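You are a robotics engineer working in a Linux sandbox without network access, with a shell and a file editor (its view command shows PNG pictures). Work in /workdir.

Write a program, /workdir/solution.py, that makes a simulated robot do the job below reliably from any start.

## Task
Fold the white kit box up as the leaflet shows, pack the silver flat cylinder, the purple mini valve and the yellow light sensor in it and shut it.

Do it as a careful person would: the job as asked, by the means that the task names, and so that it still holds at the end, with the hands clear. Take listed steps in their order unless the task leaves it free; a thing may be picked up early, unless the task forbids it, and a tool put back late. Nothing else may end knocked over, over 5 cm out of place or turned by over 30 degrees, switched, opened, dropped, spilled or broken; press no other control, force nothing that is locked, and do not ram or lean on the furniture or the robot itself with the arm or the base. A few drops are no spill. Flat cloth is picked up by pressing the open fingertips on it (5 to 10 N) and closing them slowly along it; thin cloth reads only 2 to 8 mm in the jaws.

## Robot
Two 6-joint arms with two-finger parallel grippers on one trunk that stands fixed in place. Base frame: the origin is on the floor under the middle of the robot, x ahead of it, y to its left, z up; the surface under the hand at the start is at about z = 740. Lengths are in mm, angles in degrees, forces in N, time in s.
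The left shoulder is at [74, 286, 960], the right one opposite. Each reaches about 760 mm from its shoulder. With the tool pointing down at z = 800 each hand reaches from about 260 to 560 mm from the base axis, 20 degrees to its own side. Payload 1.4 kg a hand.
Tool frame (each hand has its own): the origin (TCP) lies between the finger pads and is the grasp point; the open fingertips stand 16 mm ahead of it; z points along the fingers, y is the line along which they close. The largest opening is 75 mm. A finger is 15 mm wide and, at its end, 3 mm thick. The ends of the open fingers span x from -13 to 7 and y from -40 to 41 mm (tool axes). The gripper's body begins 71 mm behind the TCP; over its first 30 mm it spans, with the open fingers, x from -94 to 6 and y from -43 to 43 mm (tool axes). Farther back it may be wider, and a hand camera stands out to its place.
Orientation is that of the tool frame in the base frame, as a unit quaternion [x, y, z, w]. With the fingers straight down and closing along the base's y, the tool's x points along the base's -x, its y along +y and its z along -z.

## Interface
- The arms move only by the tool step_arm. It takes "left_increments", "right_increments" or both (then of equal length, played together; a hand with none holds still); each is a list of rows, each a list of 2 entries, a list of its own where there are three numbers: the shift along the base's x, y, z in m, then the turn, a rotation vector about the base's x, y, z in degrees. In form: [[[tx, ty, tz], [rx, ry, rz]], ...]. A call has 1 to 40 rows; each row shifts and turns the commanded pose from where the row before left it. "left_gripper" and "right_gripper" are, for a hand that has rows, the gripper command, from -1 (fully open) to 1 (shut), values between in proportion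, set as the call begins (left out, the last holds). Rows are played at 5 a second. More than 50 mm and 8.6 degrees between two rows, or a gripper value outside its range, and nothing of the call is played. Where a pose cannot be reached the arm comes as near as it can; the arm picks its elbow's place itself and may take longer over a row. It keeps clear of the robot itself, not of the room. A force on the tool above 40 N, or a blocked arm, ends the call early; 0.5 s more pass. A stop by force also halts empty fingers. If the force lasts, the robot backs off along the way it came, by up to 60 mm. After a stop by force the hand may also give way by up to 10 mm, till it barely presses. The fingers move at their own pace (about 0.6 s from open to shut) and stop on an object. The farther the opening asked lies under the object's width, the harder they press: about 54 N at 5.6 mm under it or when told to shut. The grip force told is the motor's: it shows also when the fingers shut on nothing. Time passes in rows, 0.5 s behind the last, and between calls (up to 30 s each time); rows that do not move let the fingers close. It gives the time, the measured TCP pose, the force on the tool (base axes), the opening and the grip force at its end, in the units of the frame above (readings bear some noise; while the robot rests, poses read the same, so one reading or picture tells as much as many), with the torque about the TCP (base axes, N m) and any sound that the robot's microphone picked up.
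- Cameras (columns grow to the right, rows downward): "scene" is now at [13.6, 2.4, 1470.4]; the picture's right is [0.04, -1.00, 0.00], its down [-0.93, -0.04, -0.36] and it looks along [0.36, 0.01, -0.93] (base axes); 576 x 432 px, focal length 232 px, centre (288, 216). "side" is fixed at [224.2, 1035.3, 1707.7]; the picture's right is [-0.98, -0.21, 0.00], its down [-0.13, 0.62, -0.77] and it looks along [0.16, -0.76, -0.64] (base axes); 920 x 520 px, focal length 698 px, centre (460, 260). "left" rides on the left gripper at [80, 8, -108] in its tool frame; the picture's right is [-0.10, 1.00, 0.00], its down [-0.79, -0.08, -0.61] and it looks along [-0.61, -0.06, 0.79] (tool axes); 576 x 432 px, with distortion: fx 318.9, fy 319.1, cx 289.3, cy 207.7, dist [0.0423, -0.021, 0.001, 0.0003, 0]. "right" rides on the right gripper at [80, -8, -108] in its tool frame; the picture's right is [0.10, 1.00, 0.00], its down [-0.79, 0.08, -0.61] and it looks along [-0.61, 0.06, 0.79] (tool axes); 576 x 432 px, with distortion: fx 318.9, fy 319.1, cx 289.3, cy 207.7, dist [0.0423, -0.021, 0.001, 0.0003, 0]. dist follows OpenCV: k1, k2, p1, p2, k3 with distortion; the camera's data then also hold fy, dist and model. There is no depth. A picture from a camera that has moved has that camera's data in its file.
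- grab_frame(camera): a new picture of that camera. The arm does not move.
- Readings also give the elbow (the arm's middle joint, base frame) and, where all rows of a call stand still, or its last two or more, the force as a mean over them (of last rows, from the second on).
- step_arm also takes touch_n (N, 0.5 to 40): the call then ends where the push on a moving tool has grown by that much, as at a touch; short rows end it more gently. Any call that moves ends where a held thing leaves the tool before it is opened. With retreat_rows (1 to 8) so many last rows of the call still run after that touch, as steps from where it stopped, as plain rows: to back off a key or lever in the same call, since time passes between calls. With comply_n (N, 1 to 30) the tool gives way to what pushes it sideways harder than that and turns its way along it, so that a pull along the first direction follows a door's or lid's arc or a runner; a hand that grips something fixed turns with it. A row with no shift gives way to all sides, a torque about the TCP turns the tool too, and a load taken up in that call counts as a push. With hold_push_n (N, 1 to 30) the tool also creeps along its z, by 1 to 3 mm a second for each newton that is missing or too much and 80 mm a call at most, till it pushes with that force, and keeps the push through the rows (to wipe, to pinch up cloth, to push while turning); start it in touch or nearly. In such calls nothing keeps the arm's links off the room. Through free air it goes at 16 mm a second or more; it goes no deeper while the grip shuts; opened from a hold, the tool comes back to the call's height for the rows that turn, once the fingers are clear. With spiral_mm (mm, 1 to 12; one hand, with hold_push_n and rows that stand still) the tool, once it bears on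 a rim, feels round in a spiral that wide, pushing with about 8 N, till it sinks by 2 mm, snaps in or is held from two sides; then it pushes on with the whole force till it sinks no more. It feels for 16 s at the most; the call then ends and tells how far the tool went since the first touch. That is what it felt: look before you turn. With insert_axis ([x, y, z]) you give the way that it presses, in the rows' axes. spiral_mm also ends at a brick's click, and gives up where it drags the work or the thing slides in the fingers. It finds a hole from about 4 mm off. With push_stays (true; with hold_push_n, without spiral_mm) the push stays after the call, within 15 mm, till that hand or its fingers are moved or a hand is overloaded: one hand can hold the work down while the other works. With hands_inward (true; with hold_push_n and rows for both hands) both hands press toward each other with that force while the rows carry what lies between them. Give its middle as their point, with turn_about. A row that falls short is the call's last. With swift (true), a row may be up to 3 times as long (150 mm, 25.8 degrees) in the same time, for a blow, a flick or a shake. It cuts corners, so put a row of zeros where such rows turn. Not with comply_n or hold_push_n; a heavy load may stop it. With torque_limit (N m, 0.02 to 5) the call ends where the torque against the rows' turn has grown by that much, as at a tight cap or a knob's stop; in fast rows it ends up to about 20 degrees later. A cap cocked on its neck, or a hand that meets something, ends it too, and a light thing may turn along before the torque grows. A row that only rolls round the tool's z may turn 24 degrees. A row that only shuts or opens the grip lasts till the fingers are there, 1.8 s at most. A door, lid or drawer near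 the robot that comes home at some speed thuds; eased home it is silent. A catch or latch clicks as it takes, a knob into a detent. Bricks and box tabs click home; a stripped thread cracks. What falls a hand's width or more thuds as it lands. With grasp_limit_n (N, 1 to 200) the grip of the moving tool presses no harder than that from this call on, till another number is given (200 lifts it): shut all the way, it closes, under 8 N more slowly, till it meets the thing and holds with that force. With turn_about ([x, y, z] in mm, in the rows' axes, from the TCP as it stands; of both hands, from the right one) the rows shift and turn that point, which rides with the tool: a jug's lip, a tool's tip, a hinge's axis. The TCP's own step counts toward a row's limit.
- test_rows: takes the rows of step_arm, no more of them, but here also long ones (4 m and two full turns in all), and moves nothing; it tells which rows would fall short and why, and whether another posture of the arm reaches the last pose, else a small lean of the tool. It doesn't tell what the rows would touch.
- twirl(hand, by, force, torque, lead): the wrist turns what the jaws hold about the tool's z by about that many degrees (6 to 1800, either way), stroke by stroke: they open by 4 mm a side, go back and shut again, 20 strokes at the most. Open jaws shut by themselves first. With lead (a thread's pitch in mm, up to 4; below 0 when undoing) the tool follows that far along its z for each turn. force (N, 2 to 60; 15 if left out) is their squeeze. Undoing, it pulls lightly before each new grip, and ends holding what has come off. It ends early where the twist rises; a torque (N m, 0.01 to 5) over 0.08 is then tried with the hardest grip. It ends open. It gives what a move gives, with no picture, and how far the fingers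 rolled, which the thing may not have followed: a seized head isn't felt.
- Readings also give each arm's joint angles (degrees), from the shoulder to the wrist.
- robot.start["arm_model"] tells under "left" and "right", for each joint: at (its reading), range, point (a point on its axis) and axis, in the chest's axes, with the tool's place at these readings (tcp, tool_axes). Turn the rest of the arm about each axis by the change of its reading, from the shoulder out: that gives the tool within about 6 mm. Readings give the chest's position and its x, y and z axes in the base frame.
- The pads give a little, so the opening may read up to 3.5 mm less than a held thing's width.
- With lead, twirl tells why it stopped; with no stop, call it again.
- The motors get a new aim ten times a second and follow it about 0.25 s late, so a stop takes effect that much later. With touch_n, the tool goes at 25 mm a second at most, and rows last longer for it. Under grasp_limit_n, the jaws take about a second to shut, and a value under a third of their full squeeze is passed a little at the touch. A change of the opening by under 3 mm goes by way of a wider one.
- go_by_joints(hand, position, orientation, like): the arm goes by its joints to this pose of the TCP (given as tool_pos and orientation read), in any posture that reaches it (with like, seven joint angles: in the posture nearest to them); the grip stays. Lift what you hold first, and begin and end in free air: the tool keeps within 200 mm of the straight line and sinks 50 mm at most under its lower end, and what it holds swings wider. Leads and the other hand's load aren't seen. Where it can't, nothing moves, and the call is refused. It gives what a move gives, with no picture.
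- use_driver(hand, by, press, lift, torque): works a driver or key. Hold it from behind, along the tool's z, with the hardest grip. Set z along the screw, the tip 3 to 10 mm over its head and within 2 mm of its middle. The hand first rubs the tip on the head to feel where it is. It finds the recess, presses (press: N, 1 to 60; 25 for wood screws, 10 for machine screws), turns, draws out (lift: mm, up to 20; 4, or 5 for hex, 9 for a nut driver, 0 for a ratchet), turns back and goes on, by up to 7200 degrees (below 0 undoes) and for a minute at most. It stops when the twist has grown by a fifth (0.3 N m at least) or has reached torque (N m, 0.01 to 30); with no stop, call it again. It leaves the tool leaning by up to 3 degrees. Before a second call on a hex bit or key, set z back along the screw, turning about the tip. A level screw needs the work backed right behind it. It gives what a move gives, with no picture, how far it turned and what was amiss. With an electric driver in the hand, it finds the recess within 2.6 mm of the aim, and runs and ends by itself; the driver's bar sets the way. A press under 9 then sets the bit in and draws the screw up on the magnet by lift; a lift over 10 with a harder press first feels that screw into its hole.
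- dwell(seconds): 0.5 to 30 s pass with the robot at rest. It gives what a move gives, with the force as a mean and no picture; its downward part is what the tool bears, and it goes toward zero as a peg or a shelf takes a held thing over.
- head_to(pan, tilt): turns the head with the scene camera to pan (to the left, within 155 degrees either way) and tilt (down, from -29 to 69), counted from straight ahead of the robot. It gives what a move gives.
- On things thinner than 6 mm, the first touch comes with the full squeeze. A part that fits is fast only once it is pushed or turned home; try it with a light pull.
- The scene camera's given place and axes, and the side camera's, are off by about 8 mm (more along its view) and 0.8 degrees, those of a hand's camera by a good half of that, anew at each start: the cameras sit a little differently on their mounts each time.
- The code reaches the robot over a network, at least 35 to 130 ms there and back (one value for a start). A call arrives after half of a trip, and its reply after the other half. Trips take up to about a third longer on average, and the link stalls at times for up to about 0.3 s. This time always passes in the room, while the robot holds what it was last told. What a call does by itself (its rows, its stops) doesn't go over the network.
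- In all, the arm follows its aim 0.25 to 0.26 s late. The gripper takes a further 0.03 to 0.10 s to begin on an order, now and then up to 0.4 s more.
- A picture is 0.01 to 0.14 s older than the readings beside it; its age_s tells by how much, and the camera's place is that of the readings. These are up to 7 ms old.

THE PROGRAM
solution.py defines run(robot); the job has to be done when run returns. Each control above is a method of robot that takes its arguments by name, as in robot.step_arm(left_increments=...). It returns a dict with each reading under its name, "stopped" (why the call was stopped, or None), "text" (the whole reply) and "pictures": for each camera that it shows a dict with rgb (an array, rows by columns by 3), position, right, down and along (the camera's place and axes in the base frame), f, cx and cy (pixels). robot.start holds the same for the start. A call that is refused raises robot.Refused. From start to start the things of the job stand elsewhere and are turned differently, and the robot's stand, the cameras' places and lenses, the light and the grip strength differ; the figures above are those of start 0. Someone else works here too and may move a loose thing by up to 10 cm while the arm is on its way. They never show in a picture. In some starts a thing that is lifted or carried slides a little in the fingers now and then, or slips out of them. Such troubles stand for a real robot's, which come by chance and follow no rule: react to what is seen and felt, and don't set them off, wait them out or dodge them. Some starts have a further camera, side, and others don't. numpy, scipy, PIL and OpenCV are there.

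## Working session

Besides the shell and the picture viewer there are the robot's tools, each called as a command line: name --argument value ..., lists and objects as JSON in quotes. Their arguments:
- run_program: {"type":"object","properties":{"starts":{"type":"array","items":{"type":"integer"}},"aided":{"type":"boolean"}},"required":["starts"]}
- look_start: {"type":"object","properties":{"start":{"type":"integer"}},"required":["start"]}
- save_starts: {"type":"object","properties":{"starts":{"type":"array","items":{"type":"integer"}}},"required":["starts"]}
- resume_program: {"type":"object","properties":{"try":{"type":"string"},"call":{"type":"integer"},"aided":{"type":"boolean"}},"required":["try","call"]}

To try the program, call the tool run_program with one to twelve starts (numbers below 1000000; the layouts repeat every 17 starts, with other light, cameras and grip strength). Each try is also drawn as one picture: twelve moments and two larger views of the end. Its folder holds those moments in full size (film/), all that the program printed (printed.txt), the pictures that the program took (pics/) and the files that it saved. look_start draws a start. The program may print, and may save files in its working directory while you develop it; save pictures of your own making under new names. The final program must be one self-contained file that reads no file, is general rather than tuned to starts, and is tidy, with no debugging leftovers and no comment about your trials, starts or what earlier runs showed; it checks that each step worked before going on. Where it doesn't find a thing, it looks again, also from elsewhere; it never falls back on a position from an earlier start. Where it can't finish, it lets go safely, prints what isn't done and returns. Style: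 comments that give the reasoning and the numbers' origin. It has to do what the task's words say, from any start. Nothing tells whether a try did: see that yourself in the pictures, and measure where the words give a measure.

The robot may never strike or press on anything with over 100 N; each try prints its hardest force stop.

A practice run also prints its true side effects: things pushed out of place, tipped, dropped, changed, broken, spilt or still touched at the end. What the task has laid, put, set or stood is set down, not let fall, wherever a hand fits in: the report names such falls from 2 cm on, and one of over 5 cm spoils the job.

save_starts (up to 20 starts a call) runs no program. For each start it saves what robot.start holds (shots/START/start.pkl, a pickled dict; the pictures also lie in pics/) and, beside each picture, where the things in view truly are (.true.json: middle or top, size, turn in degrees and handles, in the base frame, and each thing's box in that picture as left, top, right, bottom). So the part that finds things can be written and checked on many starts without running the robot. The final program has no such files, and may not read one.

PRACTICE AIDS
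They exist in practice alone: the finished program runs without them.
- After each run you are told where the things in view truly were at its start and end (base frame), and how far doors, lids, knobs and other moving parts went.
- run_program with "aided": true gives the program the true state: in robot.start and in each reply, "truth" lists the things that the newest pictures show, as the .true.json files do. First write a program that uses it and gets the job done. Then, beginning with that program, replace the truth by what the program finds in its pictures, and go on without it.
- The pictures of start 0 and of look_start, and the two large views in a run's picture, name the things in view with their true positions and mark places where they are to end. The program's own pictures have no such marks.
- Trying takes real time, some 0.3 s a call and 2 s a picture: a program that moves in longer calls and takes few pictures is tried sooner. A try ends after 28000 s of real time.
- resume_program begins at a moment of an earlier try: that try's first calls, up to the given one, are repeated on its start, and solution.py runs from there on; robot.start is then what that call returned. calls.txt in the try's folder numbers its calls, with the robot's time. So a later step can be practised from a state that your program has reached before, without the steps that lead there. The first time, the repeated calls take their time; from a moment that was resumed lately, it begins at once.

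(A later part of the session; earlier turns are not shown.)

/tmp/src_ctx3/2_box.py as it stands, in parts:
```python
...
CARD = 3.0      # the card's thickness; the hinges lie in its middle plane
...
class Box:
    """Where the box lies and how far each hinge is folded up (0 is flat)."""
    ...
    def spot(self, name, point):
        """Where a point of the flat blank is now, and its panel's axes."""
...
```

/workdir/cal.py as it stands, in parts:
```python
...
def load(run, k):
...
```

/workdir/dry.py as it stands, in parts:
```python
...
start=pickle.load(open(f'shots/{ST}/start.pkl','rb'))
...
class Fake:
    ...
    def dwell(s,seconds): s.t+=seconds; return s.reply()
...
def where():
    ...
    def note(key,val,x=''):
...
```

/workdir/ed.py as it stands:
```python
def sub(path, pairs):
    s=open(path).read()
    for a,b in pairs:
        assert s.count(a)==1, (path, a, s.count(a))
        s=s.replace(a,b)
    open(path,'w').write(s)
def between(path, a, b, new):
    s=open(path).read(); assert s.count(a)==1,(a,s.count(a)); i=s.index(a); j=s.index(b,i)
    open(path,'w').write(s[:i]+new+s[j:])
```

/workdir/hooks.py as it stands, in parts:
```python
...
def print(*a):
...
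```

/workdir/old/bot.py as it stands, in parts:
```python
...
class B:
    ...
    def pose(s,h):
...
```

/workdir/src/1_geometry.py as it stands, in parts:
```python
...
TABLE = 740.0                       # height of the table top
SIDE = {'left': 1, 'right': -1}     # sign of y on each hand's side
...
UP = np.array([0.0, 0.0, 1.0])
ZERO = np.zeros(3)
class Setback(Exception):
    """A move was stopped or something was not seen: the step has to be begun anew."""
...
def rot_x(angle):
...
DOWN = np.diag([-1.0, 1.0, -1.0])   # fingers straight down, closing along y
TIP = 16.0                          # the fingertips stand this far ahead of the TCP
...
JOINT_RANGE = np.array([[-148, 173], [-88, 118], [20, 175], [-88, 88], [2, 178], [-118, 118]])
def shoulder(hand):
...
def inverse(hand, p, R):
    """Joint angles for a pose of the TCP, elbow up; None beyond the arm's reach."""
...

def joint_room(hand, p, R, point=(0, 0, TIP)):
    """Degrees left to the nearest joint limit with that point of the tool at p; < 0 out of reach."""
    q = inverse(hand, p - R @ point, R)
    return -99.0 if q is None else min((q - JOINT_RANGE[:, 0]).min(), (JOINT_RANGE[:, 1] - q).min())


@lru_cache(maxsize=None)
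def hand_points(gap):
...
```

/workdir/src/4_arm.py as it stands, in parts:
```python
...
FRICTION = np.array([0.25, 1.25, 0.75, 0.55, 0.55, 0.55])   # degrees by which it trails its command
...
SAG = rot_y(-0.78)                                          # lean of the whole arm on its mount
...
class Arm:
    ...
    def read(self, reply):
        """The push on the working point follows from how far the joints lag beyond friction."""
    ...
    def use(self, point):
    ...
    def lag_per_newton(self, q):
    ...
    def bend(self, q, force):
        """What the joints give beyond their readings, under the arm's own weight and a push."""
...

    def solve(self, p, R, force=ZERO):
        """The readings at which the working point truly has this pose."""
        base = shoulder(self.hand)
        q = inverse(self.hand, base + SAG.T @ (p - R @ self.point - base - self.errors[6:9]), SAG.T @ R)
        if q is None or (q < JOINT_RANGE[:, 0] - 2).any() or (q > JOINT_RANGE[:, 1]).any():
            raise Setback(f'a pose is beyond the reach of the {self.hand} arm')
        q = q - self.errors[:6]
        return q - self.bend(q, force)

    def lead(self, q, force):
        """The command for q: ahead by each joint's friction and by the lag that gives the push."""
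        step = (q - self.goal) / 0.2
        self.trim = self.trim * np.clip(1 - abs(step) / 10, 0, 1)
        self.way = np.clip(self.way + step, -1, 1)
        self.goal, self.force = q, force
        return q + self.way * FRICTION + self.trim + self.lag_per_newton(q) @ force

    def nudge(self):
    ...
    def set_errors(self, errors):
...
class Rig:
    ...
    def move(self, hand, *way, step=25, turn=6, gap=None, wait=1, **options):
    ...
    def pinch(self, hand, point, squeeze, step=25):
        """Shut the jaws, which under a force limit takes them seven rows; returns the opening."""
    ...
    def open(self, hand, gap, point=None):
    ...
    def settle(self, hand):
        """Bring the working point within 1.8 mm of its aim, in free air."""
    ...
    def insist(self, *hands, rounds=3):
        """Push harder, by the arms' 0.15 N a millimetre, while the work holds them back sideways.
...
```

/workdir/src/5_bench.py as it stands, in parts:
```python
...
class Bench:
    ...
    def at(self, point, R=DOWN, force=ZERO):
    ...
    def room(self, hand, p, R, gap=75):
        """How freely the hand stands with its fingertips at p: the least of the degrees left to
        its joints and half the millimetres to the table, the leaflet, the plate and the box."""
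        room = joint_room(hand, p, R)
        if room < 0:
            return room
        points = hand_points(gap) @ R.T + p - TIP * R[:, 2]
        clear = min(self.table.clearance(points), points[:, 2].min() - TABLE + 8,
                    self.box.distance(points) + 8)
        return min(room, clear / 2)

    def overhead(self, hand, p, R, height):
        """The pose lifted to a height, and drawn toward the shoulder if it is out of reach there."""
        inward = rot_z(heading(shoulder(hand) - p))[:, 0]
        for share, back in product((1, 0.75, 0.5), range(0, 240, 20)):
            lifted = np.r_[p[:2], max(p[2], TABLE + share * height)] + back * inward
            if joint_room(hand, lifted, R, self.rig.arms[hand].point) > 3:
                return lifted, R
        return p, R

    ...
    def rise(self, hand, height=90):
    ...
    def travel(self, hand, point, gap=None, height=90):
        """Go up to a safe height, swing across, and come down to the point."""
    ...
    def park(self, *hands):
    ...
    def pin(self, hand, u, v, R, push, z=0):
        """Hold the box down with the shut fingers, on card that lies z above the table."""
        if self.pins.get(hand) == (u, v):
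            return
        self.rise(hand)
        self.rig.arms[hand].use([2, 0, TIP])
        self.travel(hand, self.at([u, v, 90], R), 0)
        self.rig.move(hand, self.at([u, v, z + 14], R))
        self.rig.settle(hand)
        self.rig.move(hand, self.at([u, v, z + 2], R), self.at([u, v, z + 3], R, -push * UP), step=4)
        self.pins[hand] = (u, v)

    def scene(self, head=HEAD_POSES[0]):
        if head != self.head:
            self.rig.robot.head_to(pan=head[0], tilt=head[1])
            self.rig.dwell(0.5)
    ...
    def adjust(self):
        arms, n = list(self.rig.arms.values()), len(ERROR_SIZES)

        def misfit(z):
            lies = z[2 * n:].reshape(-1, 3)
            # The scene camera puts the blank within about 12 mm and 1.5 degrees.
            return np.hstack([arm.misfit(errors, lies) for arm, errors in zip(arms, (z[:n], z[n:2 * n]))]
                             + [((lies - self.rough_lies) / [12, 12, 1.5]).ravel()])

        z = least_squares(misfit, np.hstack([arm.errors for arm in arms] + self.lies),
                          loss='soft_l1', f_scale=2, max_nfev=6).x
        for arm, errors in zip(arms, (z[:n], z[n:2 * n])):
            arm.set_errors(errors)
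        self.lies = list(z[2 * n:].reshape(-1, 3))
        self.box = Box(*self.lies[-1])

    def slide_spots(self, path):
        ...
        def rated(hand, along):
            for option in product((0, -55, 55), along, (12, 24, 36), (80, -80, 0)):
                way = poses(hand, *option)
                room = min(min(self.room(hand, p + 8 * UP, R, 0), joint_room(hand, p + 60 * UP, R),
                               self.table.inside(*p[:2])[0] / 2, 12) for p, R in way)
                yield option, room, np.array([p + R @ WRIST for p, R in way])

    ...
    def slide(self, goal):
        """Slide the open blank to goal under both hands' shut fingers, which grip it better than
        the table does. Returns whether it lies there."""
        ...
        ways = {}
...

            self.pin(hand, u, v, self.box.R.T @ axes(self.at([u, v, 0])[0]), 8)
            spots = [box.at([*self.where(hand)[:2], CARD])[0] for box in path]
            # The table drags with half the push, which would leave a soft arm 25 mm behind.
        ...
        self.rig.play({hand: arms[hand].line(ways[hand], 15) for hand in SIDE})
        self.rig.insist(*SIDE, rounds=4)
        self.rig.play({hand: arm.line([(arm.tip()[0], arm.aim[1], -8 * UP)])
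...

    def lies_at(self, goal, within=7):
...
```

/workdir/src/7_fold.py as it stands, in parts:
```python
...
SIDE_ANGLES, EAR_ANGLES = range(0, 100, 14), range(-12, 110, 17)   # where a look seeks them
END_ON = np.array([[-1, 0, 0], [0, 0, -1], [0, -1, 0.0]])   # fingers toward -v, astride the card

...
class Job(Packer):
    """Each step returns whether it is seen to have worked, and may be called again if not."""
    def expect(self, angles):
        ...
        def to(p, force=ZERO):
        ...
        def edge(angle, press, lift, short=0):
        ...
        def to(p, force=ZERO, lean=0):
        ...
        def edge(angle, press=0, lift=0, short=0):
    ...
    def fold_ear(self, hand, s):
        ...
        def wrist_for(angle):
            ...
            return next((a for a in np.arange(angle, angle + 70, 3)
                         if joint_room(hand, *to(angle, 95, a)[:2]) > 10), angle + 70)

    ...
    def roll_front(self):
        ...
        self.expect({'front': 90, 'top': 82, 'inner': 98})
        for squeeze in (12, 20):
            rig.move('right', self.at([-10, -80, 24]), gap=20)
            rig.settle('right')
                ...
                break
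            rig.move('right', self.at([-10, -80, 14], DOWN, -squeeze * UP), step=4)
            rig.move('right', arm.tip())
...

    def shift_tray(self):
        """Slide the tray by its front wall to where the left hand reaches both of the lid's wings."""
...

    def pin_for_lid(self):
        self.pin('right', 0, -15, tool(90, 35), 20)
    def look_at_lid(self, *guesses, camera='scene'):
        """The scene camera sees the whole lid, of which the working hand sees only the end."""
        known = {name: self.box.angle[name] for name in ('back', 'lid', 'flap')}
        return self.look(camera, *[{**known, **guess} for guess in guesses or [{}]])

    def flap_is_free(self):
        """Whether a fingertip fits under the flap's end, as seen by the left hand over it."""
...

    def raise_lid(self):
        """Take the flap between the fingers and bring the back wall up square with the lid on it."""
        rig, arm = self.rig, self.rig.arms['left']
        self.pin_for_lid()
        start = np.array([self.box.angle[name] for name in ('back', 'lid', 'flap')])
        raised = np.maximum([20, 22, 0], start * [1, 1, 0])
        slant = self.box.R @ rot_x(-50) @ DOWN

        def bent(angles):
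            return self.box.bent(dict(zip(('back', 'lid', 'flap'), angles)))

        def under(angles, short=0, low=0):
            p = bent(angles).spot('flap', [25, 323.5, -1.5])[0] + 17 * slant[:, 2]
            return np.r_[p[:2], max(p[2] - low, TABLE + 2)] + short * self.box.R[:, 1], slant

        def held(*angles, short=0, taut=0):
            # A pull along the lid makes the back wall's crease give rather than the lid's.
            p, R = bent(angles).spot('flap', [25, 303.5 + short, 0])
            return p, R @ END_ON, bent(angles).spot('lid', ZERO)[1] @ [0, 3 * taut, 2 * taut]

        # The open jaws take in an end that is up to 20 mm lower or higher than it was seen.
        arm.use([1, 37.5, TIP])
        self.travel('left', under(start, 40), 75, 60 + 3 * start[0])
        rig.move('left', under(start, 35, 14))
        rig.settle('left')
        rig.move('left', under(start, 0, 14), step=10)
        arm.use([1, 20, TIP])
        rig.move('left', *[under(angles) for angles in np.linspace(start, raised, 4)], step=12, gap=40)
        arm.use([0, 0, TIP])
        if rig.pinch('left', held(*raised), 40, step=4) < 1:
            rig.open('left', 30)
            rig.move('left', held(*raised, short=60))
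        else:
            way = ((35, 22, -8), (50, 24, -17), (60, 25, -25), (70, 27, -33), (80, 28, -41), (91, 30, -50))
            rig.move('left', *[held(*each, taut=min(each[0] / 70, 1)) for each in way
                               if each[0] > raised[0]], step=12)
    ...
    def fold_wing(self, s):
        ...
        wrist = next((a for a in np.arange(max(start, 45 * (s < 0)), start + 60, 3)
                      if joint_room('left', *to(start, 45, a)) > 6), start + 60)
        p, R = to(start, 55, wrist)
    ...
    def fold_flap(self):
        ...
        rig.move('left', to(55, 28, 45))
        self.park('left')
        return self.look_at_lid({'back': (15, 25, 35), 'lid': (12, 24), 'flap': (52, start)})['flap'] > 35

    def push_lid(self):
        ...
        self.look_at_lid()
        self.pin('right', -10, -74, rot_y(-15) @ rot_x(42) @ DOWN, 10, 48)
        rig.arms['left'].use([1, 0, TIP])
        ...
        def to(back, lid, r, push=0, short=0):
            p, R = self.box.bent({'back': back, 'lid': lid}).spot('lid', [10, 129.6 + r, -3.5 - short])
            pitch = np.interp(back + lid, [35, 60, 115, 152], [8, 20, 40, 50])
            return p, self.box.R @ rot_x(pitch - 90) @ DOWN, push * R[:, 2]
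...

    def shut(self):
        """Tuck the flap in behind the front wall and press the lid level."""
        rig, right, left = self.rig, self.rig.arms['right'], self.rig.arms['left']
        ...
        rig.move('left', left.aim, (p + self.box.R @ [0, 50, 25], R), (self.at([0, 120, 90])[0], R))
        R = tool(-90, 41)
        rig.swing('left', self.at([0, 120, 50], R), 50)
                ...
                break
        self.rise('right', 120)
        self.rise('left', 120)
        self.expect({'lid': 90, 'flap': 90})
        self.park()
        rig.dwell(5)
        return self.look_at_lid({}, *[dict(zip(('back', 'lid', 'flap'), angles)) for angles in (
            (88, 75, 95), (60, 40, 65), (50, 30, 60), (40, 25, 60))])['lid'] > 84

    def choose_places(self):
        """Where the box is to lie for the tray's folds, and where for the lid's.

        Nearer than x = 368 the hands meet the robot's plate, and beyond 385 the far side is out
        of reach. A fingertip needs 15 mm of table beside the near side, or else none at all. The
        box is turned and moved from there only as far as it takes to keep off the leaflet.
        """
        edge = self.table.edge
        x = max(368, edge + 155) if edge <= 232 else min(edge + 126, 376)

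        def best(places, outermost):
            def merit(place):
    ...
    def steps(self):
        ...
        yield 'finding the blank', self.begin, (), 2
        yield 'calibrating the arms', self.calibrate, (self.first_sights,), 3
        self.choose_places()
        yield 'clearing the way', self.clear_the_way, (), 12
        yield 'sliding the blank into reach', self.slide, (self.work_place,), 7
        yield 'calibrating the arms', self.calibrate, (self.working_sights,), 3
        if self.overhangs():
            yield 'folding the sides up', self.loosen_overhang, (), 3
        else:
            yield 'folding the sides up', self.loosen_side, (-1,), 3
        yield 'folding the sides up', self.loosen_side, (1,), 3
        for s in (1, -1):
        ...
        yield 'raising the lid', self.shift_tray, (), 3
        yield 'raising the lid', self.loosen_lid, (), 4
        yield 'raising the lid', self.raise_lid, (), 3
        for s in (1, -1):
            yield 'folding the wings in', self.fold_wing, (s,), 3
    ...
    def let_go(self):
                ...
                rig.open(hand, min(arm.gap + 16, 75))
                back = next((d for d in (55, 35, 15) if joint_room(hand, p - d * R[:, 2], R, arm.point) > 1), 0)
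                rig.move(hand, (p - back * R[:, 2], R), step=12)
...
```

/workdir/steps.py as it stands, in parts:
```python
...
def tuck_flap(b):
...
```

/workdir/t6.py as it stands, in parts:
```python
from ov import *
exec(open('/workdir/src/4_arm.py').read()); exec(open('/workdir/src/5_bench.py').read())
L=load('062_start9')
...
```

```bash
cd /workdir; cat dry.py; python3 - <<'EOF'
exec(open('cal.py').read().split("if __name__")[0])
for run in sorted(glob.glob('runs/063_start*')):
    j = load(run, 5); print(run[-2:], *[a.errors[:9] for a in j.rig.arms.values()], j.table.edge)
s = pickle.load(open('shots/0/start.pkl','rb')); print([x['range'] for x in s['arm_model']['left']['joints']] if 'joints' in s['arm_model']['left'] else s['arm_model']['left'])
EOF
```

```text
"""dry run on a perfect robot: python3 dry.py START [x y yaw [x y yaw]] ; margins per step"""
import glob,sys,pickle,inspect,traceback,os
for _f in sorted(glob.glob('/workdir/src/[1-9]*.py')): exec(compile(open(_f).read(),_f,'exec'))
RV=rotation; exec(open('/workdir/meet.py').read()); CAP=np.load('/workdir/v/caps.npy')
np.set_printoptions(precision=1,suppress=True,linewidth=200)
ST=int(sys.argv[1]); ARG=list(map(float,sys.argv[2:])); V=os.environ.get('V')
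start=pickle.load(open(f'shots/{ST}/start.pkl','rb'))
e=pickle.load(open(f'runs/054_start{ST if os.path.exists(f"runs/054_start{ST}") else 0}/log.pkl','rb'))[0][0]
T={t['name']:t for t in e['reply']['truth']}; k=T['white kit box']; tr=Box(*k['centre'][:2],k['yaw']); v=View(e['reply']['pictures']['scene'])
f=v.fit(tr,(12,8,5,3),[8,8,10,.8,.8,.8]); Q=tr.R@f.box.R.T; v.p,v.R=tr.p+Q@(v.p-f.box.p),Q@v.R; TB=Table(v,tr)
WHERE={n:np.r_[T[n]['centre'][:2],T[n]['yaw']] for n in PARTS}
if abs(k['yaw'])>90:
    tr=Box(tr.p[0],-tr.p[1],wrap(180-k['yaw'])); TB.far=np.roll(TB.far[::-1],1); TB.inland=np.roll(TB.inland[:,::-1],1,1); WHERE={n:p*[1,-1,-1] for n,p in WHERE.items()}
LIM=dict(joint=3,arms=12,plate=28,leaf=26,table=4)
class Fake:
    Refused=KeyError
    def __init__(s): s.start=start; s.t=0; s.gap={h:75 for h in SIDE}; s.n=0
    def reply(s):
        r=dict(stopped=None,text='heard: click' if job.box and job.box.angle['inner']>80 else ''); s.n+=1
        for h,a in job.rig.arms.items():
            q=a.goal; p,R,_=forward(h,q); r.update({h+'_tool_pos':p,h+'_orientation':Rotation.from_matrix(R).as_quat(),h+'_joint angles':np.insert(q,2,0),h+'_finger_gap':s.gap[h]})
        return r
    def dwell(s,seconds): s.t+=seconds; return s.reply()
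    def head_to(s,**k): return s.reply()
    def step_arm(s,**k):
        for h in SIDE:
            if h+'_gripper' in k: s.gap[h]=max((1-k[h+'_gripper'])*37.5,{45:25,12:9,25:9}.get(k.get('grasp_limit_n'),0))
        s.t+=len(k.get('left_increments') or k['right_increments'])*.2+.7; return s.reply()
F=Fake(); job=Job(F); REC={h:[] for h in SIDE}; M={}; HIT={}
_lead=Arm.lead
def lead(s,q,force): c=_lead(s,q,force); REC[s.hand].append((q,force,c)); return c
Arm.lead=lead
def where():
    f=inspect.currentframe().f_back; n=[]
    while f:
        if f.f_code.co_name in dir(Job) and f.f_code.co_name!='attempt': n.append(f'{f.f_code.co_name}:{f.f_lineno}')
        f=f.f_back
    return '/'.join(n[::-1][:2])
_play=Rig.play; LAST={}
def play(s,plans,gaps_=None,*a,**k):
    g0=dict(F.gap); _play(s,plans,gaps_,*a,**k); w=where()
    def note(key,val,x=''):
        if val<M.get(key,(999,))[0]: M[key]=(val,w+str(x))
    for i in range(max(map(len,REC.values()))):
        for h in SIDE:
            if REC[h]: LAST[h]=REC[h][min(i,len(REC[h])-1)]
            elif h not in LAST: LAST[h]=(s.arms[h].q,ZERO,s.arms[h].q)
        note('arms',gaps(*[links(h,LAST[h][2]) for h in SIDE],CAP).min())
        for h in plans:
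            q,force,c=LAST[h]; note('joint',min((c-JOINT_RANGE[:,0]).min(),(JOINT_RANGE[:,1]-c).min()))
            H=hand_points(round(F.gap[h] if i>2 else g0[h])); p,R,_=forward(h,c); P=H@R.T+p
            d=np.hypot(np.hypot(np.maximum(P[:,0]-160,0),np.maximum(abs(P[:,2]-841)-25,0)),np.maximum(abs(P[:,1])-435,0)); note('plate',d.min(),H[d.argmin()].astype(int))
            p,R=s.arms[h].true_pose(q,force); P=H@R.T+p
            d=np.interp(P[:,1],TB.YS,TB.far)+.45*(P[:,2]-TABLE)-P[:,0]; note('leaf',d.min(),job.box and job.box.local(P[d.argmin()]).round()); note('table',P[:,2].min()-TABLE)
            if job.box:
                if not force.any(): P=np.vstack([P]+[p+R@[x,y*(F.gap[h]/2+1),z] for x in(-4,5) for y in(-1,1) for z in(4,15)]*('travel' in w or 'park' in w))
                for name,Rp,pp,(nn,o) in zip(NAMES,*job.box.frames(),HULLS):
                    X=(P-pp)@Rp
                    if ((abs(X[:,2])<5)&((X[:,:2]@nn.T-o).max(1)<2)).any(): HIT.setdefault(h[0]+':'+name.replace(' ',''),w)
    for h in SIDE: REC[h].clear()
    if V: print('   ',w,*[f'{h[0]}{np.round(job.box.local(s.arms[h].aim[0]) if job.box else 0)} z{np.round(job.box.R.T@s.arms[h].aim[1][:,2]*10) if job.box else 0} q{np.round(s.arms[h].goal)}' for h in plans])
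Rig.play=play
def begin(s): s.park(); s.box,s.table=tr,TB; return True
Job.begin=begin; Bench.find_box=lambda s:s.park(); Bench.scene=lambda s,*a:None
def calibrate(s,poses):
    for h in ('right','left'):
        P=poses(h); print('   sights',h,len(P))
        for p in P: s.travel(h,p,75,70)
        s.park(h)
    return True
Bench.calibrate=calibrate
LOOKS={}
def look(s,camera,*g):
    step=where().split(':')[0]; H={n for x in g for n in x}; key=(step,CUR[0]); k=LOOKS[key]=LOOKS.get(key,0)+1; a={}
    if step.startswith('loosen') and k==2: a={n:{'front':13,'lid':6,'back':1,'flap':0}.get(n,11) for n in H}
    if step=='fold_side' and k==2: a={n:87 for n in H}
    if step=='fold_ear' and k==2: a={n:90 for n in H if 'ear' in n}
    if step=='raise_front': a=dict(front=42,top=44,inner=1)
    if step=='raise_lid': a=dict(back=33,lid=15,flap=-17)
    if step=='fold_wing': a={n:90 for n in H if 'wing' in n}
    if step=='fold_flap': a=dict(back=25,flap=52)
    s.box=s.box.bent(a); return s.box.angle
CUR=[0]
Bench.look=look
Packer.locate=lambda s,name,view=None:(s.park(),WHERE[name])[1]; Packer.spy=lambda s,h,name,near,reach:WHERE[name]
_put=Packer.put
def put(s,p,R,h): n=s.held[1]; WHERE[n]=np.r_[p[:2],heading(R[:,0])]; print('   put',n,WHERE[n],'tilt',s.held[2]); _put(s,p,R,h)
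Packer.put=put
_pull=Packer.drag
def pull(s,h,n,p): _pull(s,h,n,p); WHERE[n]=np.r_[s.rig.arms[h].aim[0][:2],p[2]]; print('   pulled',n,WHERE[n])
Packer.drag=pull
_choose=Job.choose_places
def choose(s):
    t=time.time(); _choose(s)
    if ARG: s.work_place=np.array(ARG[:3])
    if ARG[3:]: s.lid_place=np.array(ARG[3:6])
    print('places',s.work_place,s.lid_place,'edge',TB.edge,'far',TB.far.min(),'box',s.box.place,{n[:3]:p for n,p in WHERE.items()},round(time.time()-t,1))
Job.choose_places=choose
import time
if __name__=='__main__':
 for what,step,args,tries in job.steps():
    CUR[0]+=1
    for _ in range(tries):
        try: ok=step(*args)
        except Setback as e: ok=True; print('SETBACK',e,[f'{x.name}:{x.lineno}' for x in traceback.extract_tb(e.__traceback__)[1:3]]); [REC[h].clear() for h in SIDE]; job.let_go()
        if ok: break
    else: print('never done')
    print(f'{step.__name__}{args if step.__name__!="calibrate" else ""}'[:26].ljust(26),*[f'{k} {v:.0f}'+(f'!({w})' if v<LIM[k] else '') for k,(v,w) in M.items() if v<LIM[k]+25 or k=='joint'],*[f'{k}({w})' for k,w in HIT.items()]); M.clear(); HIT.clear()
 job.let_go(); print('time',round(F.t),'calls',F.n)
17 [ 0.   0.2 -0.1 -1.4  1.9  2.1 -7.3 -0.6  1.3] [-0.7  0.1 -0.6  1.1 -3.1 -3.7  5.5  0.6 -3.9] 203.0
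18 [ 0.3 -0.   0.3  1.9  0.7  0.   6.6  0.5 -1.3] [-0.6  0.1  0.2 -1.8 -1.5  1.6 -8.8 -2.9  1.3] 191.0
19 [  0.2  -0.1  -0.1  -2.7   0.8   0.1 -12.2  -0.1   0.1] [ 0.   0.1 -0.2  2.8 -0.4 -1.7 10.7 -0.4 -4.3] 251.0
20 [-0.   0.1 -0.1 -1.4 -1.   0.9 -2.8  0.3 -0.5] [ 0.7 -0.2  0.   3.4  3.1 -0.5 12.9  1.2 -3.9] 279.0
21 [-0.5 -0.1  0.   2.8 -2.3 -0.4 13.8 -0.2 -3.6] [ 0.3 -0.1 -0.  -0.1  2.3  1.8 -1.8  0.3 -0.8] 199.0
22 [ 0.4  0.4 -0.3  3.5  1.1 -6.  13.7 -4.7 -3. ] [ 0.  -0.2  0.5  0.6  2.2 -1.6  2.3  5.1 -0.4] 251.0
23 [-0.   0.1  0.2  2.2  0.  -3.1 10.6 -4.4 -0.9] [ 0.5  0.1  0.   2.   2.5 -0.8  6.4  2.3 -2.4] 195.0
24 [-0.5 -0.1  0.3 -0.5 -0.6 -2.6  0.8 -0.8 -0.3] [  0.2   0.2  -0.2  -4.2   0.6  -0.7 -16.3   0.8   1.2] 199.0
25 [-0.3 -0.2  0.4 -1.8 -1.1  2.9 -6.4  1.4  0.4] [-0.3  0.1 -0.  -0.1 -0.1  0.4 -2.6 -1.3 -0.9] 251.0
27 [ 0.4  0.  -0.3  3.6  2.5  0.2 12.6 -0.5 -4.4] [-0.   0.   0.1 -1.3 -0.4  0.2 -3.2  2.  -0.1] 199.0
31 [  0.2   0.3  -0.6  -2.7   1.1  -1.4 -12.2  -1.2   0.9] [ 0.1  0.1  0.1  3.7  1.   1.9 17.6  2.2 -3.9] 199.0
33 [-0.1  0.  -0.1  1.7  0.2  0.5  5.8  0.3 -1.8] [-0.2 -0.3  0.5 -1.8 -0.5  0.1 -4.5  0.5 -0.6] 203.0
{'at': [44.7, 18.1, 0.0, 90.31, 71.45, 90.5, 44.2], 'range': [[-148.0, 173.0], [-88.0, 118.0], [0.0, 0.0], [2.0, 175.0], [-88.0, 88.0], [2.0, 178.0], [-118.0, 118.0]], 'point': [[60.0, 300.0, -40.9], [74.2, 285.9, 0.0], [74.2, 285.9, 0.0], [132.5, 228.2, 250.9], [311.2, 51.4, 230.5], [339.4, 23.5, 156.6], [311.6, 51.4, 121.2]], 'axis': [[0.0, 0.0, -1.0], [0.7034, 0.7108, 0.0], [0.0, 0.0, 0.0], [0.7034, 0.7108, 0.0], [0.7034, 0.7108, 0.0], [0.7108, -0.7034, 0.0025], [-0.0079, -0.0045, 1.0]], 'slides': [False, False, False, False, False, False, False], 'tcp': [268.7, 52.4, -10.1], 'tool_axes': [[-0.9999, 0.0088, -0.0079], [0.0087, 1.0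, 0.0045], [0.0079, 0.0045, -1.0]]}
```

```bash
cd /workdir; cp -r src /tmp/src_ctx4; python3 - <<'EOF'
from ed import *
import re
# error-aware joint room
between('src/1_geometry.py', 'def joint_room(', '@lru_cache', '')
sub('src/4_arm.py', [('''    def solve(self, p, R, force=ZERO):
        """The readings at which the working point truly has this pose."""
        base = shoulder(self.hand)
        q = inverse(self.hand, base + SAG.T @ (p - R @ self.point - base - self.errors[6:9]), SAG.T @ R)
        if q is None or (q < JOINT_RANGE[:, 0] - 2).any() or (q > JOINT_RANGE[:, 1]).any():
            raise Setback(f'a pose is beyond the reach of the {self.hand} arm')
        q = q - self.errors[:6]
        return q - self.bend(q, force)
''', '''    def readings(self, p, R, point):
        """The joint readings that, but for bending, put that point of the tool at this pose, and
        the degrees then left to the nearest joint limit."""
        base = shoulder(self.hand)
        tcp = base + SAG.T @ (p - R @ point - base - self.errors[6:9])
        q = inverse(self.hand, tcp, SAG.T @ R)
        if q is None:
            return None, -99.0
        q = q - self.errors[:6]
        return q, np.minimum(q - JOINT_RANGE[:, 0], JOINT_RANGE[:, 1] - q).min()

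    def room(self, p, R):
        return self.readings(p, R, self.point)[1]

    def solve(self, p, R, force=ZERO):
        """The readings at which the working point truly has this pose."""
        q, room = self.readings(p, R, self.point)
        if room < -3:
            raise Setback(f'a pose is beyond the reach of the {self.hand} arm')
        return q - self.bend(q, force)
'''),
('''        return q + self.way * FRICTION + self.trim + self.lag_per_newton(q) @ force
''', '''        command = q + self.way * FRICTION + self.trim + self.lag_per_newton(q) @ force
        return np.clip(command, [-147, -87, 8, -87.5, 3, -117], [172, 117, 174, 87.5, 177, 117])
''')])
sub('src/4_arm.py', [("np.clip(command, [-147, -87, 8, -87.5, 3, -117], [172, 117, 174, 87.5, 177, 117])", "np.clip(command, *(JOINT_RANGE + [0.5, -0.5]).T)")])
sub('src/5_bench.py', [('''        room = joint_room(hand, p, R)
''', '''        room = self.rig.arms[hand].readings(p, R, [0, 0, TIP])[1]
'''),
("if joint_room(hand, lifted, R, self.rig.arms[hand].point) > 3:", "if self.rig.arms[hand].room(lifted, R) > 4:"),
("joint_room(hand, p + 60 * UP, R),", "self.rig.arms[hand].room(p + 60 * UP, R),"),
('''        self.rig.move(hand, self.at([u, v, z + 2], R), self.at([u, v, z + 3], R, -push * UP), step=4)
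''', '''        self.rig.move(hand, self.at([u, v, z + 2], R), self.at([u, v, z + 3], R, -push * UP), step=4)
        # Each millimetre that the card lies higher than thought adds about a newton.
        felt = self.where(hand)[2] - 1.5
        if abs(felt - z - 3) > 3:
            self.rig.move(hand, self.at([u, v, felt], R, -push * UP), step=4)
'''),
("spots = [box.at([*self.where(hand)[:2], CARD])[0] for box in path]", "spots = [box.at(self.where(hand) - UP)[0] for box in path]"),
("self.rig.insist(*SIDE, rounds=4)", "self.rig.insist(*SIDE, rounds=2)"),
('''        z = least_squares(misfit, np.hstack([arm.errors for arm in arms] + self.lies),
                          loss='soft_l1', f_scale=2, max_nfev=6).x
''', '''        # The robust loss, which discounts a bad sight, only converges from near the answer.
        z = least_squares(misfit, np.hstack([arm.errors for arm in arms] + self.lies),
                          method='lm', ftol=1e-3).x
        z = least_squares(misfit, z, x_scale='jac', loss='soft_l1', f_scale=2, max_nfev=4).x
''')])
sub('src/7_fold.py', [("if joint_room(hand, *to(angle, 95, a)[:2]) > 10)", "if rig.arms[hand].room(*to(angle, 95, a)[:2]) > 8)"),
("if joint_room('left', *to(start, 45, a)) > 6)", "if rig.arms['left'].room(*to(start, 45, a)) > 5)"),
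("if joint_room(hand, p - d * R[:, 2], R, arm.point) > 1), 0)", "if arm.room(p - d * R[:, 2], R) > 2), 0)"),
('''        yield 'calibrating the arms', self.calibrate, (self.first_sights,), 3
        self.choose_places()
        yield 'clearing the way', self.clear_the_way, (), 12
        yield 'sliding the blank into reach', self.slide, (self.work_place,), 7
        yield 'calibrating the arms', self.calibrate, (self.working_sights,), 3
''', '''        yield 'calibrating the arms', self.calibrate, (self.first_sights,), 3
        self.choose_places()
        yield 'clearing the way', self.clear_the_way, (), 12
        yield 'sliding the blank into reach', self.slide, (self.work_place,), 7
        yield 'calibrating the arms', self.calibrate, (self.working_sights,), 3
'''),
("self.loosen_side, (-1,), 3", "self.loosen_side, (-1,), 5"), ("self.loosen_side, (1,), 3", "self.loosen_side, (1,), 5"),
("        yield 'raising the lid', self.loosen_lid, (), 4\n        yield 'raising the lid', self.raise_lid, (), 3\n", "        yield 'raising the lid', self.raise_lid, (), 4\n"),
])
between('src/7_fold.py', '    def shift_tray(self):', '    def pin_for_lid(self):', '''    def on_front_wall(self, tipped=0):
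        """The right hand's grip on the double wall, with the tray tipped about its front edge."""
        turn = rot_x(tipped)
        return self.at([-10, -83, 0] + turn @ [0, 5, 26], turn @ DOWN, -tipped / 7 * UP)

    def take_front_wall(self):
        self.rig.arms['right'].use([1, 0, TIP])
        self.travel('right', self.at([-10, -78, 85]), 30)
        self.look('right')
        self.rig.move('right', self.on_front_wall())
        if self.rig.pinch('right', self.on_front_wall(), 25) < 5:
            raise Setback('the jaws missed the front wall')

    def leave_front_wall(self):
        self.rig.open('right', 30)
        self.rig.move('right', self.at([-10, -78, 85]))
        self.look('right')

    def shift_tray(self):
        """Slide the tray by its front wall to where the left hand reaches both of the lid's wings."""
        if self.lies_at(self.lid_place, 9):
            return True
        self.travel('left', self.at([0, 250, 130], rot_x(-45) @ DOWN), height=100)
        self.take_front_wall()
        self.box = Box(*self.lid_place, self.box.angle)
        self.rig.move('right', self.on_front_wall(), step=12, turn=3)
        self.rig.settle('right')
        self.leave_front_wall()
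        return self.lies_at(self.lid_place, 9)

''')
between('src/7_fold.py', '    def flap_is_free(self):', "        arm.use([1, 20, TIP])", '''    def raise_lid(self):
        """Take the flap between the fingers and bring the back wall up square with the lid on it."""
        rig, arm = self.rig, self.rig.arms['left']
        flat = self.box.spot('flap', [0, 323.5, 0])[0][2] < TABLE + 45
        start = np.array([5, 4, 0] if flat else [self.box.angle[name] for name in LID])
        raised = np.maximum([20, 22, 0], start * [1, 1, 0])

        def bent(angles):
            return self.box.bent(dict(zip(LID, angles)))

        def under(angles, short=0, low=0):
            slant = self.box.R @ rot_x(-50) @ DOWN
            p = bent(angles).spot('flap', [25, 323.5, -1.5])[0] + 21 * slant[:, 2]
            return p - low * UP + short * self.box.R[:, 1], slant

        def held(*angles, short=0, taut=0):
            # A pull along the lid makes the back wall's crease give rather than the lid's.
            p, R = bent(angles).spot('flap', [25, 303.5 + short, 0])
            return p, R @ END_ON, bent(angles).spot('lid', ZERO)[1] @ [0, 3 * taut, 2 * taut]

        # The open jaws take in an end that is up to 20 mm lower or higher than it was seen.
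        arm.use([1, 37.5, TIP])
        self.travel('left', under(start, 45, -10), 75, 60 + 3 * start[0])
        rig.move('left', under(start, 38, 8))
        rig.settle('left')
        if flat:
            # A flat end is lifted off the table by tipping the tray, and laid on the lower finger.
            self.take_front_wall()
            rig.move('right', self.on_front_wall(14), turn=3)
        rig.move('left', under(start, 0, 8), step=10)
        if flat:
            rig.move('right', self.on_front_wall(), turn=3)
            self.leave_front_wall()
        self.pin_for_lid()
''')
sub('src/7_fold.py', [("for name in ('back', 'lid', 'flap')}", "for name in LID}"),
("END_ON = ", "LID = ('back', 'lid', 'flap')\nEND_ON = "),
('''        for squeeze in (12, 20):
''', '''        for squeeze, push in ((9, 15), (9, 19), (16, 21)):
'''), ("DOWN, -squeeze * UP), step=4)", "DOWN, -push * UP), step=4)")])
between('src/7_fold.py', "        self.rise('right', 120)\n        self.rise('left', 120)", "    def choose_places", '''        self.rise('right', 120)
        self.rise('left', 120)

    def shut(self):
        """Once the flap is in, a lid that stands ajar needs only another press."""
        def look():
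            self.park()
            self.rig.dwell(3)
            return self.look_at_lid({}, *[dict(zip(LID, angles)) for angles in (
                (88, 94, 88), (88, 75, 95), (60, 40, 65), (50, 30, 60), (40, 25, 60))])['lid']

        if look() < 70:
            self.tuck_flap()
        else:
            self.pin('right', 0, -50, DOWN, 6, 48)
        self.expect({'back': 90, 'lid': 90, 'flap': 90})
        return look() > 84

''')
sub('src/7_fold.py', [('''    def shut(self):
        """Tuck the flap''', '''    def tuck_flap(self):
        """Tuck the flap'''), ('''        self.park('left')
        self.look_at_lid()
        self.pin('right', -10, -74''', '''        self.pin('right', -10, -74''')])
s=open('dry.py').read()
s=s.replace("F=Fake(); job=Job(F);", "F=Fake(); job=Job(F); E=[float(x) for x in os.environ.get('E','0 0 0').split()]\nfor _a in job.rig.arms.values(): _a.set_errors(np.r_[0,0,0,E,4*E[0],np.zeros(8)])\n").replace("\n REC=","\nREC=")
s=s.replace("min((c-JOINT_RANGE[:,0]).min(),(JOINT_RANGE[:,1]-c).min()))","min((q-JOINT_RANGE[:,0]).min(),(JOINT_RANGE[:,1]-q).min()),np.minimum(q-JOINT_RANGE[:,0],JOINT_RANGE[:,1]-q).argmin())").replace("note('joint',min","note('joint',min").replace("w+str(x))","w+' '+str(x))")
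s=s.replace("    if step=='fold_flap':","    if step=='shut' and k==2: a=dict(back=88,lid=94,flap=88)\n    if step=='fold_flap':")
open('dry.py','w').write(s)
EOF
grep -n joint_room src/*.py; export OMP_NUM_THREADS=1; python3 dry.py 0 | cut -c1-250
```

```text
begin()                    joint 10
   sights right 4
   sights left 4
calibrate                  joint 10
places [368 -65   0] [ 404 -103   16] edge 207.0 far 592.0 box [ 336. -121.   -1.] {'pur': array([ 571., -339.,  -53.]), 'yel': array([ 548., -484.,  134.]), 'sil': array([525., 406.,  67.])} 0.0
clear_the_way()           
slide(array([368, -65,   0 joint 10 table 23
   sights right 8
   sights left 8
calibrate                  joint 10 plate 46
loosen_side(-1,)           joint 10 plate 31 table 20
loosen_side(1,)            joint 16 plate 14!(loosen_side:65 [-105   58  -68]) table 20
fold_side(1,)              joint 17 table 17
fold_side(-1,)             joint 27 plate 15!(fold_side:133 [-105   58  -68]) table 22
fold_ear('right', -1)      joint 8 plate 49 table 18
fold_ear('right', 1)       joint 28
fold_ear('left', 1)        joint 18 table 19 l:back(fold_ear:158/travel:67)
fold_ear('left', -1)       joint 10 plate 41
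loosen_front()             joint 30 table 10
raise_front()              joint 34 table 21
roll_front()               joint 34 r:inner(roll_front:287) r:front(roll_front:316) r:top(roll_front:316)
shift_tray()               joint 32 table 20 l:base(shift_tray:342/travel:67) r:inner(shift_tray:345) r:front(shift_tray:345) r:top(shift_tray:345)
raise_lid()                joint 30 plate 42 table 15 r:front(raise_lid:386) r:top(raise_lid:386) r:inner(raise_lid:386) l:flap(raise_lid:393)
fold_wing(1,)              joint 12 l:flap(fold_wing:431) l:lid(fold_wing:431)
fold_wing(-1,)             joint 19 plate 20!(fold_wing:429 [-38 -37 -20]) l:flap(fold_wing:431) l:lid(fold_wing:431)
fold_flap()                joint 10 plate 44 l:flap(fold_flap:456) l:lid(fold_flap:456)
   put purple mini valve [446.3 -90.9 -74. ] tilt 10
pack('purple mini valve',) joint 8 leaf 41 table 20 r:base(pack:212/park:85)
   put yellow light sensor [ 404. -103.  -74.] tilt 10
pack('yellow light sensor' joint 5 table 22
   put silver flat cylinder [ 357.6 -100.7  106. ] tilt 10
pack('silver flat cylinder joint 4 table 22
shut()                     arms 26 joint 7 plate 24!(shut:549/tuck_flap:494 [ 102   24 -130]) table 18 l:lid(shut:549/tuck_flap:494) l:flap(shut:549/tuck_flap:494) l:wing+(shut:549/tuck_flap:494) r:flap(shut:549/tuck_flap:519) r:lid(shut:549/tuck_fla
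time 1065 calls 327
```

```bash
cd /workdir; export OMP_NUM_THREADS=1; for e in "5 0 0" "-5 0 0" "0 5 6" "0 -5 -6" "0 5 -6" "0 -5 6"; do echo "== $e"; E="$e" python3 dry.py 0 | grep "SETBACK\|never\|joint [-0-9]*!\|arms [-0-9]*!\|plate [-0-9]!\|plate 1[0-2]!" | cut -c1-170; done
```

```text
== 5 0 0
loosen_side(1,)            arms 24 joint 26 plate 2!(loosen_side:69 [-105   58  -68]) table 20
fold_side(-1,)             joint 24 plate 3!(fold_side:133 [-105   58  -68]) table 22
shut()                     arms 5!(shut:549/tuck_flap:509 ) joint 8 plate 11!(shut:549/tuck_flap:494 [ 102   24 -130]) table 18 l:lid(shut:549/tuck_flap:494) l:flap(shut:
== -5 0 0
loosen_side(-1,)           joint 0!(loosen_side:77 3) plate 39 table 20
== 0 5 6
loosen_side(1,)            arms 33 joint 16 plate 1!(loosen_side:65 [-105   58  -56]) table 20
fold_side(-1,)             joint 27 plate 2!(fold_side:133 [-105   58  -68]) table 22
== 0 -5 -6
== 0 5 -6
loosen_side(1,)            joint 16 plate 4!(loosen_side:65 [  6  58 -68]) table 20
fold_side(-1,)             joint 27 plate 5!(fold_side:128 [  6  58 -68]) table 22
fold_wing(-1,)             joint 19 plate 12!(fold_wing:429 [  6 -47 -44]) l:flap(fold_wing:431) l:lid(fold_wing:431)
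shut()                     arms 0!(shut:549/tuck_flap:509 ) joint 3 plate 26!(shut:549/tuck_flap:494 [ 102   24 -130]) table 18 l:lid(shut:549/tuck_flap:494) l:flap(shut:
== 0 -5 6
```

```bash
cd /workdir; export OMP_NUM_THREADS=1; sed -n '494p;509p' src/7_fold.py; sed -i 's/R = tool(-90, 41)/R = tool(-90, 46)/' src/7_fold.py; for e in "0 0 0" "5 0 0" "-5 0 0" "0 5 6" "0 -5 -6" "0 5 -6" "0 -5 6"; do echo "== $e"; E="$e" python3 dry.py 0 | grep "^shut" | cut -c1-150; done
```

```text
        self.push_lid()
        rig.move('left', left.aim, (p + self.box.R @ [0, 50, 25], R), (self.at([0, 120, 90])[0], R))
== 0 0 0
shut()                     arms 26 joint 7 plate 24!(shut:549/tuck_flap:494 [ 102   24 -130]) table 10 l:lid(shut:549/tuck_flap:494) l:flap(shut:549/t
== 5 0 0
shut()                     arms 5!(shut:549/tuck_flap:509 ) joint 8 plate 11!(shut:549/tuck_flap:494 [ 102   24 -130]) table 10 l:lid(shut:549/tuck_fl
== -5 0 0
shut()                     joint 4 plate 37 table 10 l:lid(shut:549/tuck_flap:494) l:flap(shut:549/tuck_flap:494) l:wing+(shut:549/tuck_flap:494) r:fl
== 0 5 6
shut()                     arms 14 joint 3 plate 27!(shut:549/tuck_flap:494 [ 102  -24 -130]) table 10 l:lid(shut:549/tuck_flap:494) l:flap(shut:549/t
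== 0 -5 -6
shut()                     joint 7 plate 22!(shut:549/tuck_flap:494 [ 102   24 -130]) table 10 l:lid(shut:549/tuck_flap:494) l:flap(shut:549/tuck_flap
== 0 5 -6
shut()                     arms 0!(shut:549/tuck_flap:509 ) joint 3 plate 26!(shut:549/tuck_flap:494 [ 102   24 -130]) table 10 l:lid(shut:549/tuck_fl
== 0 -5 6
shut()                     joint 7 plate 22!(shut:549/tuck_flap:494 [ 102   24 -130]) table 10 l:lid(shut:549/tuck_flap:494) l:flap(shut:549/tuck_flap
```

```bash
cd /workdir; export OMP_NUM_THREADS=1; sed -i 's/R = tool(-90, 46)/R = tool(-90, 41)/' src/7_fold.py; grep -n "tool(-90, 4\|pitch = " src/7_fold.py; sed -i 's/\[8, 20, 40, 50\]/[8, 20, 40, 46]/' src/7_fold.py; for e in "0 0 0" "5 0 0" "0 5 -6"; do echo "== $e"; E="$e" python3 dry.py 0 | grep "^shut" | cut -c1-400; done
```

```text
475:            pitch = np.interp(back + lid, [35, 60, 115, 152], [8, 20, 40, 50])
510:        R = tool(-90, 41)
== 0 0 0
shut()                     arms 27 joint 7 plate 24!(shut:549/tuck_flap:494 [ 102   24 -130]) table 18 l:lid(shut:549/tuck_flap:494) l:flap(shut:549/tuck_flap:494) l:wing+(shut:549/tuck_flap:494) r:flap(shut:549/tuck_flap:519) r:lid(shut:549/tuck_flap:524)
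== 5 0 0
shut()                     arms 5!(shut:549/tuck_flap:509 ) joint 8 plate 11!(shut:549/tuck_flap:494 [ 102   24 -130]) table 18 l:lid(shut:549/tuck_flap:494) l:flap(shut:549/tuck_flap:494) l:wing+(shut:549/tuck_flap:494) r:flap(shut:549/tuck_flap:519) r:lid(shut:549/tuck_flap:524)
== 0 5 -6
shut()                     arms 1!(shut:549/tuck_flap:509 ) joint 3 plate 26!(shut:549/tuck_flap:494 [ 102   24 -130]) table 18 l:lid(shut:549/tuck_flap:494) l:flap(shut:549/tuck_flap:494) l:wing+(shut:549/tuck_flap:494) r:flap(shut:549/tuck_flap:519) r:lid(shut:549/tuck_flap:524)
```

```bash
cd /workdir; export OMP_NUM_THREADS=1; cat meet.py | head -30; sed -i "s/note('arms',gaps(\*\[links(h,LAST\[h\]\[2\]) for h in SIDE\],CAP).min())/G=gaps(*[links(h,LAST[h][2]) for h in SIDE],CAP); note('arms',G.min(),(i,G.argmin(),G.shape))/" dry.py; sed -i 's/\[8, 20, 40, 46\]/[8, 20, 40, 50]/' src/7_fold.py; V=1 E="5 0 0" python3 dry.py 0 | grep "shut" | cut -c1-150 | tail -32
```

```text
def links(h,q):
    s=SIDE[h]; R=np.eye(3); p=np.array([60.,300*s,960]); F=[]
    for a,ang,off in (([0,0,-s],q[0],[20,0,0]),([0,1,0],q[1],[0,0,264]),([0,1,0],q[2]-90,[245,0,60]),([0,1,0],q[3],[74,0,0]),([0,0,s],q[4]-90,[0,0,0]),([-s,0,0],q[5],[166.3,0,-44])):
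        R=R@RV(np.array(a)*ang); F.append(np.c_[R,p]); p=p+R@off
    return np.array(F)
LINK=np.array([1,2,2,3,3,4,5,5,5,5]); CAPN='upper elbow fore wrist housing roll body camera finger+ finger-'.split()
CAP0=np.array([[0,0,0,0,0,264,45],[0,0,0,40,0,60,50],[40,0,60,245,0,60,35],[0,0,0,74,0,0,30],[74,0,0,74,0,60,32],[0,0,0,60,0,0,30],[80,-20,0,80,20,0,35],[70,0,-40,58,0,-124,15],[95,30,0,175,36,-42,8],[95,-30,0,175,-36,-42,8]],float)
def segdist(a,b,c,d):
    u,v,w=b-a,d-c,a-c; dot=lambda x,y:(x*y).sum(-1)
    A,B,C,D,E=dot(u,u)+1e-9,dot(u,v),dot(v,v)+1e-9,dot(u,w),dot(v,w)
    s=np.clip((B*E-C*D)/(A*C-B*B+1e-9),0,1); t=np.clip((B*s+E)/C,0,1); s=np.clip((B*t-D)/A,0,1)
    return np.linalg.norm(w+s[...,None]*u-t[...,None]*v,axis=-1)
def gaps(Fl,Fr,C):
    def ends(F,s):
        F=F[...,LINK,:,:]; M=np.array([1,1,1])
        return [np.einsum('...kij,kj->...ki',F[...,:3],C[:,i:i+3]*M)+F[...,3] for i in(0,3)]
    a,b=ends(Fl,1); c,d=ends(Fr,-1)
    return segdist(a[...,:,None,:],b[...,:,None,:],c[...,None,:,:],d[...,None,:,:])-C[:,6][:,None]-C[:,6][None]
    shut:548/look:543 l[-51.  34. 201.] z[  0.  -2. -10.] q[ 56.  51.  35.  79.  86. -18.]
    shut:548/look:543 l[-96. 734. 230.] z[  0.   0. -10.] q[-83.  11.  91.  73.  91.  -3.]
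    shut:549/tuck_flap:494 r[-10. -74.  90.] z[ 2.  7. -7.] q[  1.  33. 103.  37.  46. -20.]
    shut:549/tuck_flap:494 r[-10. -74.  62.] z[ 2.  7. -7.] q[  1.  37. 105.  32.  46. -20.]
    shut:549/tuck_flap:494 r[-10. -74.  51.] z[ 2.  7. -7.] q[  1.  38. 105.  30.  46. -20.]
    shut:549/tuck_flap:494 l[ 10. 329. 168.] z[ -0. -10.  -2.] q[-23.  27. 127.  55.  13. -34.]
    shut:549/tuck_flap:494 l[ 10. 221.  78.] z[ -0. -10.  -2.] q[  1.  47. 149. -78.  19.  59.]
    shut:549/tuck_flap:494 l[ 10.  54. 120.] z[-0. -8. -6.] q[ 32.  27. 117. -12.  58.  60.]
    shut:549/tuck_flap:494 l[10. 21. 98.] z[-0. -7. -7.] q[ 37.  35. 104.   0.  65.  61.]
    shut:549/tuck_flap:494 r[ -10. -134.  121.] z[ 2.  7. -7.] q[ -7.  36.  91.  55.  46. -32.]
    shut:549/tuck_flap:494 l[10. 14. 89.] z[ 0. -6. -8.] q[ 38.  37. 100.   3.  67.  61.]
    shut:549/tuck_flap:502 r[   0. -105.  160.] z[  0.   0. -10.] q[19. 33. 77. 65. 90.  3.]
    shut:549/tuck_flap:503 r[   0. -101.  125.] z[ -0.   1. -10.] q[18. 34. 83. 58. 86.  2.]
    shut:549/tuck_flap:505 r[ -0. -99. 102.] z[ -0.   1. -10.] q[19. 35. 86. 53. 86.  3.]
    shut:549/tuck_flap:509 l[ -0. 120.  90.] z[ 0. -6. -8.] q[ 29.  22. 125.  -3.  62.  53.]
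    shut:549/tuck_flap:511 l[ -0. 120.  50.] z[ 0. -7. -8.] q[ 37.  24. 129. -13.  66. -29.]
    shut:549/tuck_flap:513 l[-0. 96. 16.] z[ 0. -7. -8.] q[ 39.  33. 125. -19.  68. -27.]
    shut:549/tuck_flap:513 l[-0. 88. 11.] z[ 0. -7. -8.] q[ 40.  35. 123. -19.  68. -26.]
    shut:549/tuck_flap:515 l[-0. 88.  8.] z[ 0. -7. -8.] q[ 40.  35. 124. -19.  68. -26.]
    shut:549/tuck_flap:518 r[  0. -85.  89.] z[ -0.   1. -10.] q[21. 36. 88. 51. 86.  4.]
    shut:549/tuck_flap:519 r[  0. -61.  84.] z[  0.   0. -10.] q[26. 38. 87. 50. 89. 10.]
    shut:549/tuck_flap:524 r[  0. -65.  58.] z[ -0.   2. -10.] q[21. 39. 91. 44. 79.  5.]
    shut:549/tuck_flap:530 r[-0. -6. 69.] z[ -0.   2. -10.] q[20. 39. 91. 44. 80.  4.]
    shut:549/tuck_flap:532 r[-0. -6. 69.] z[ -0.  -1. -10.] q[25. 39. 88. 48. 93.  9.]
    shut:549/tuck_flap:534 r[-0. -6. 51.] z[ -0.  -1. -10.] q[25. 41. 89. 45. 93.  9.]
    shut:549/tuck_flap:537 r[ -0.  -6. 120.] z[ -0.  -1. -10.] q[25. 35. 82. 58. 93.  9.]
    shut:549/tuck_flap:538 l[ -0.  88. 120.] z[ 0. -7. -8.] q[ 40.  18. 117.   4.  68. -27.]
    shut:553/look:543 l[ -0.  92. 130.] z[ 0. -7. -8.] q[ 40.  16. 115.   7.  68. -27.]
    shut:553/look:543 l[-96. 734. 230.] z[  0.   0. -10.] q[-83.  11.  91.  73.  91.  -3.]
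    shut:553/look:543 r[  1. -43. 130.] z[ -0.  -1. -10.] q[25. 35. 80. 60. 93.  9.]
    shut:553/look:543 r[-414. -373.  230.] z[  0.   0. -10.] q[-83.  11.  91.  73.  91.  -3.]
shut()                     arms 5!(shut:549/tuck_flap:509 (0, np.int64(98), (10, 10))) joint 8 plate 11!(shut:549/tuck_flap:494 [ 102   24 -130]) tabl
```

```bash
cd /workdir; python3 - <<'EOF'
from ed import *
sub('src/7_fold.py', [('''        edge = self.table.edge
        x = max(368, edge + 155) if edge <= 232 else min(edge + 126, 376)
''', '''        # The robot keeps off its plate by its own readings, which cost 2.4 mm a degree of error.
        edge, errors = self.table.edge, self.rig.arms['right'].errors
        nearest = 368 + np.clip(2.4 * (errors[3] + errors[4]) - 6, 0, 12)
        x = max(nearest, edge + 155 if edge <= 232 else min(edge + 126, 376))
''')])
EOF
./build dev 18 063_start21 15
```

```text
STEP 15 roll_front call 298
```

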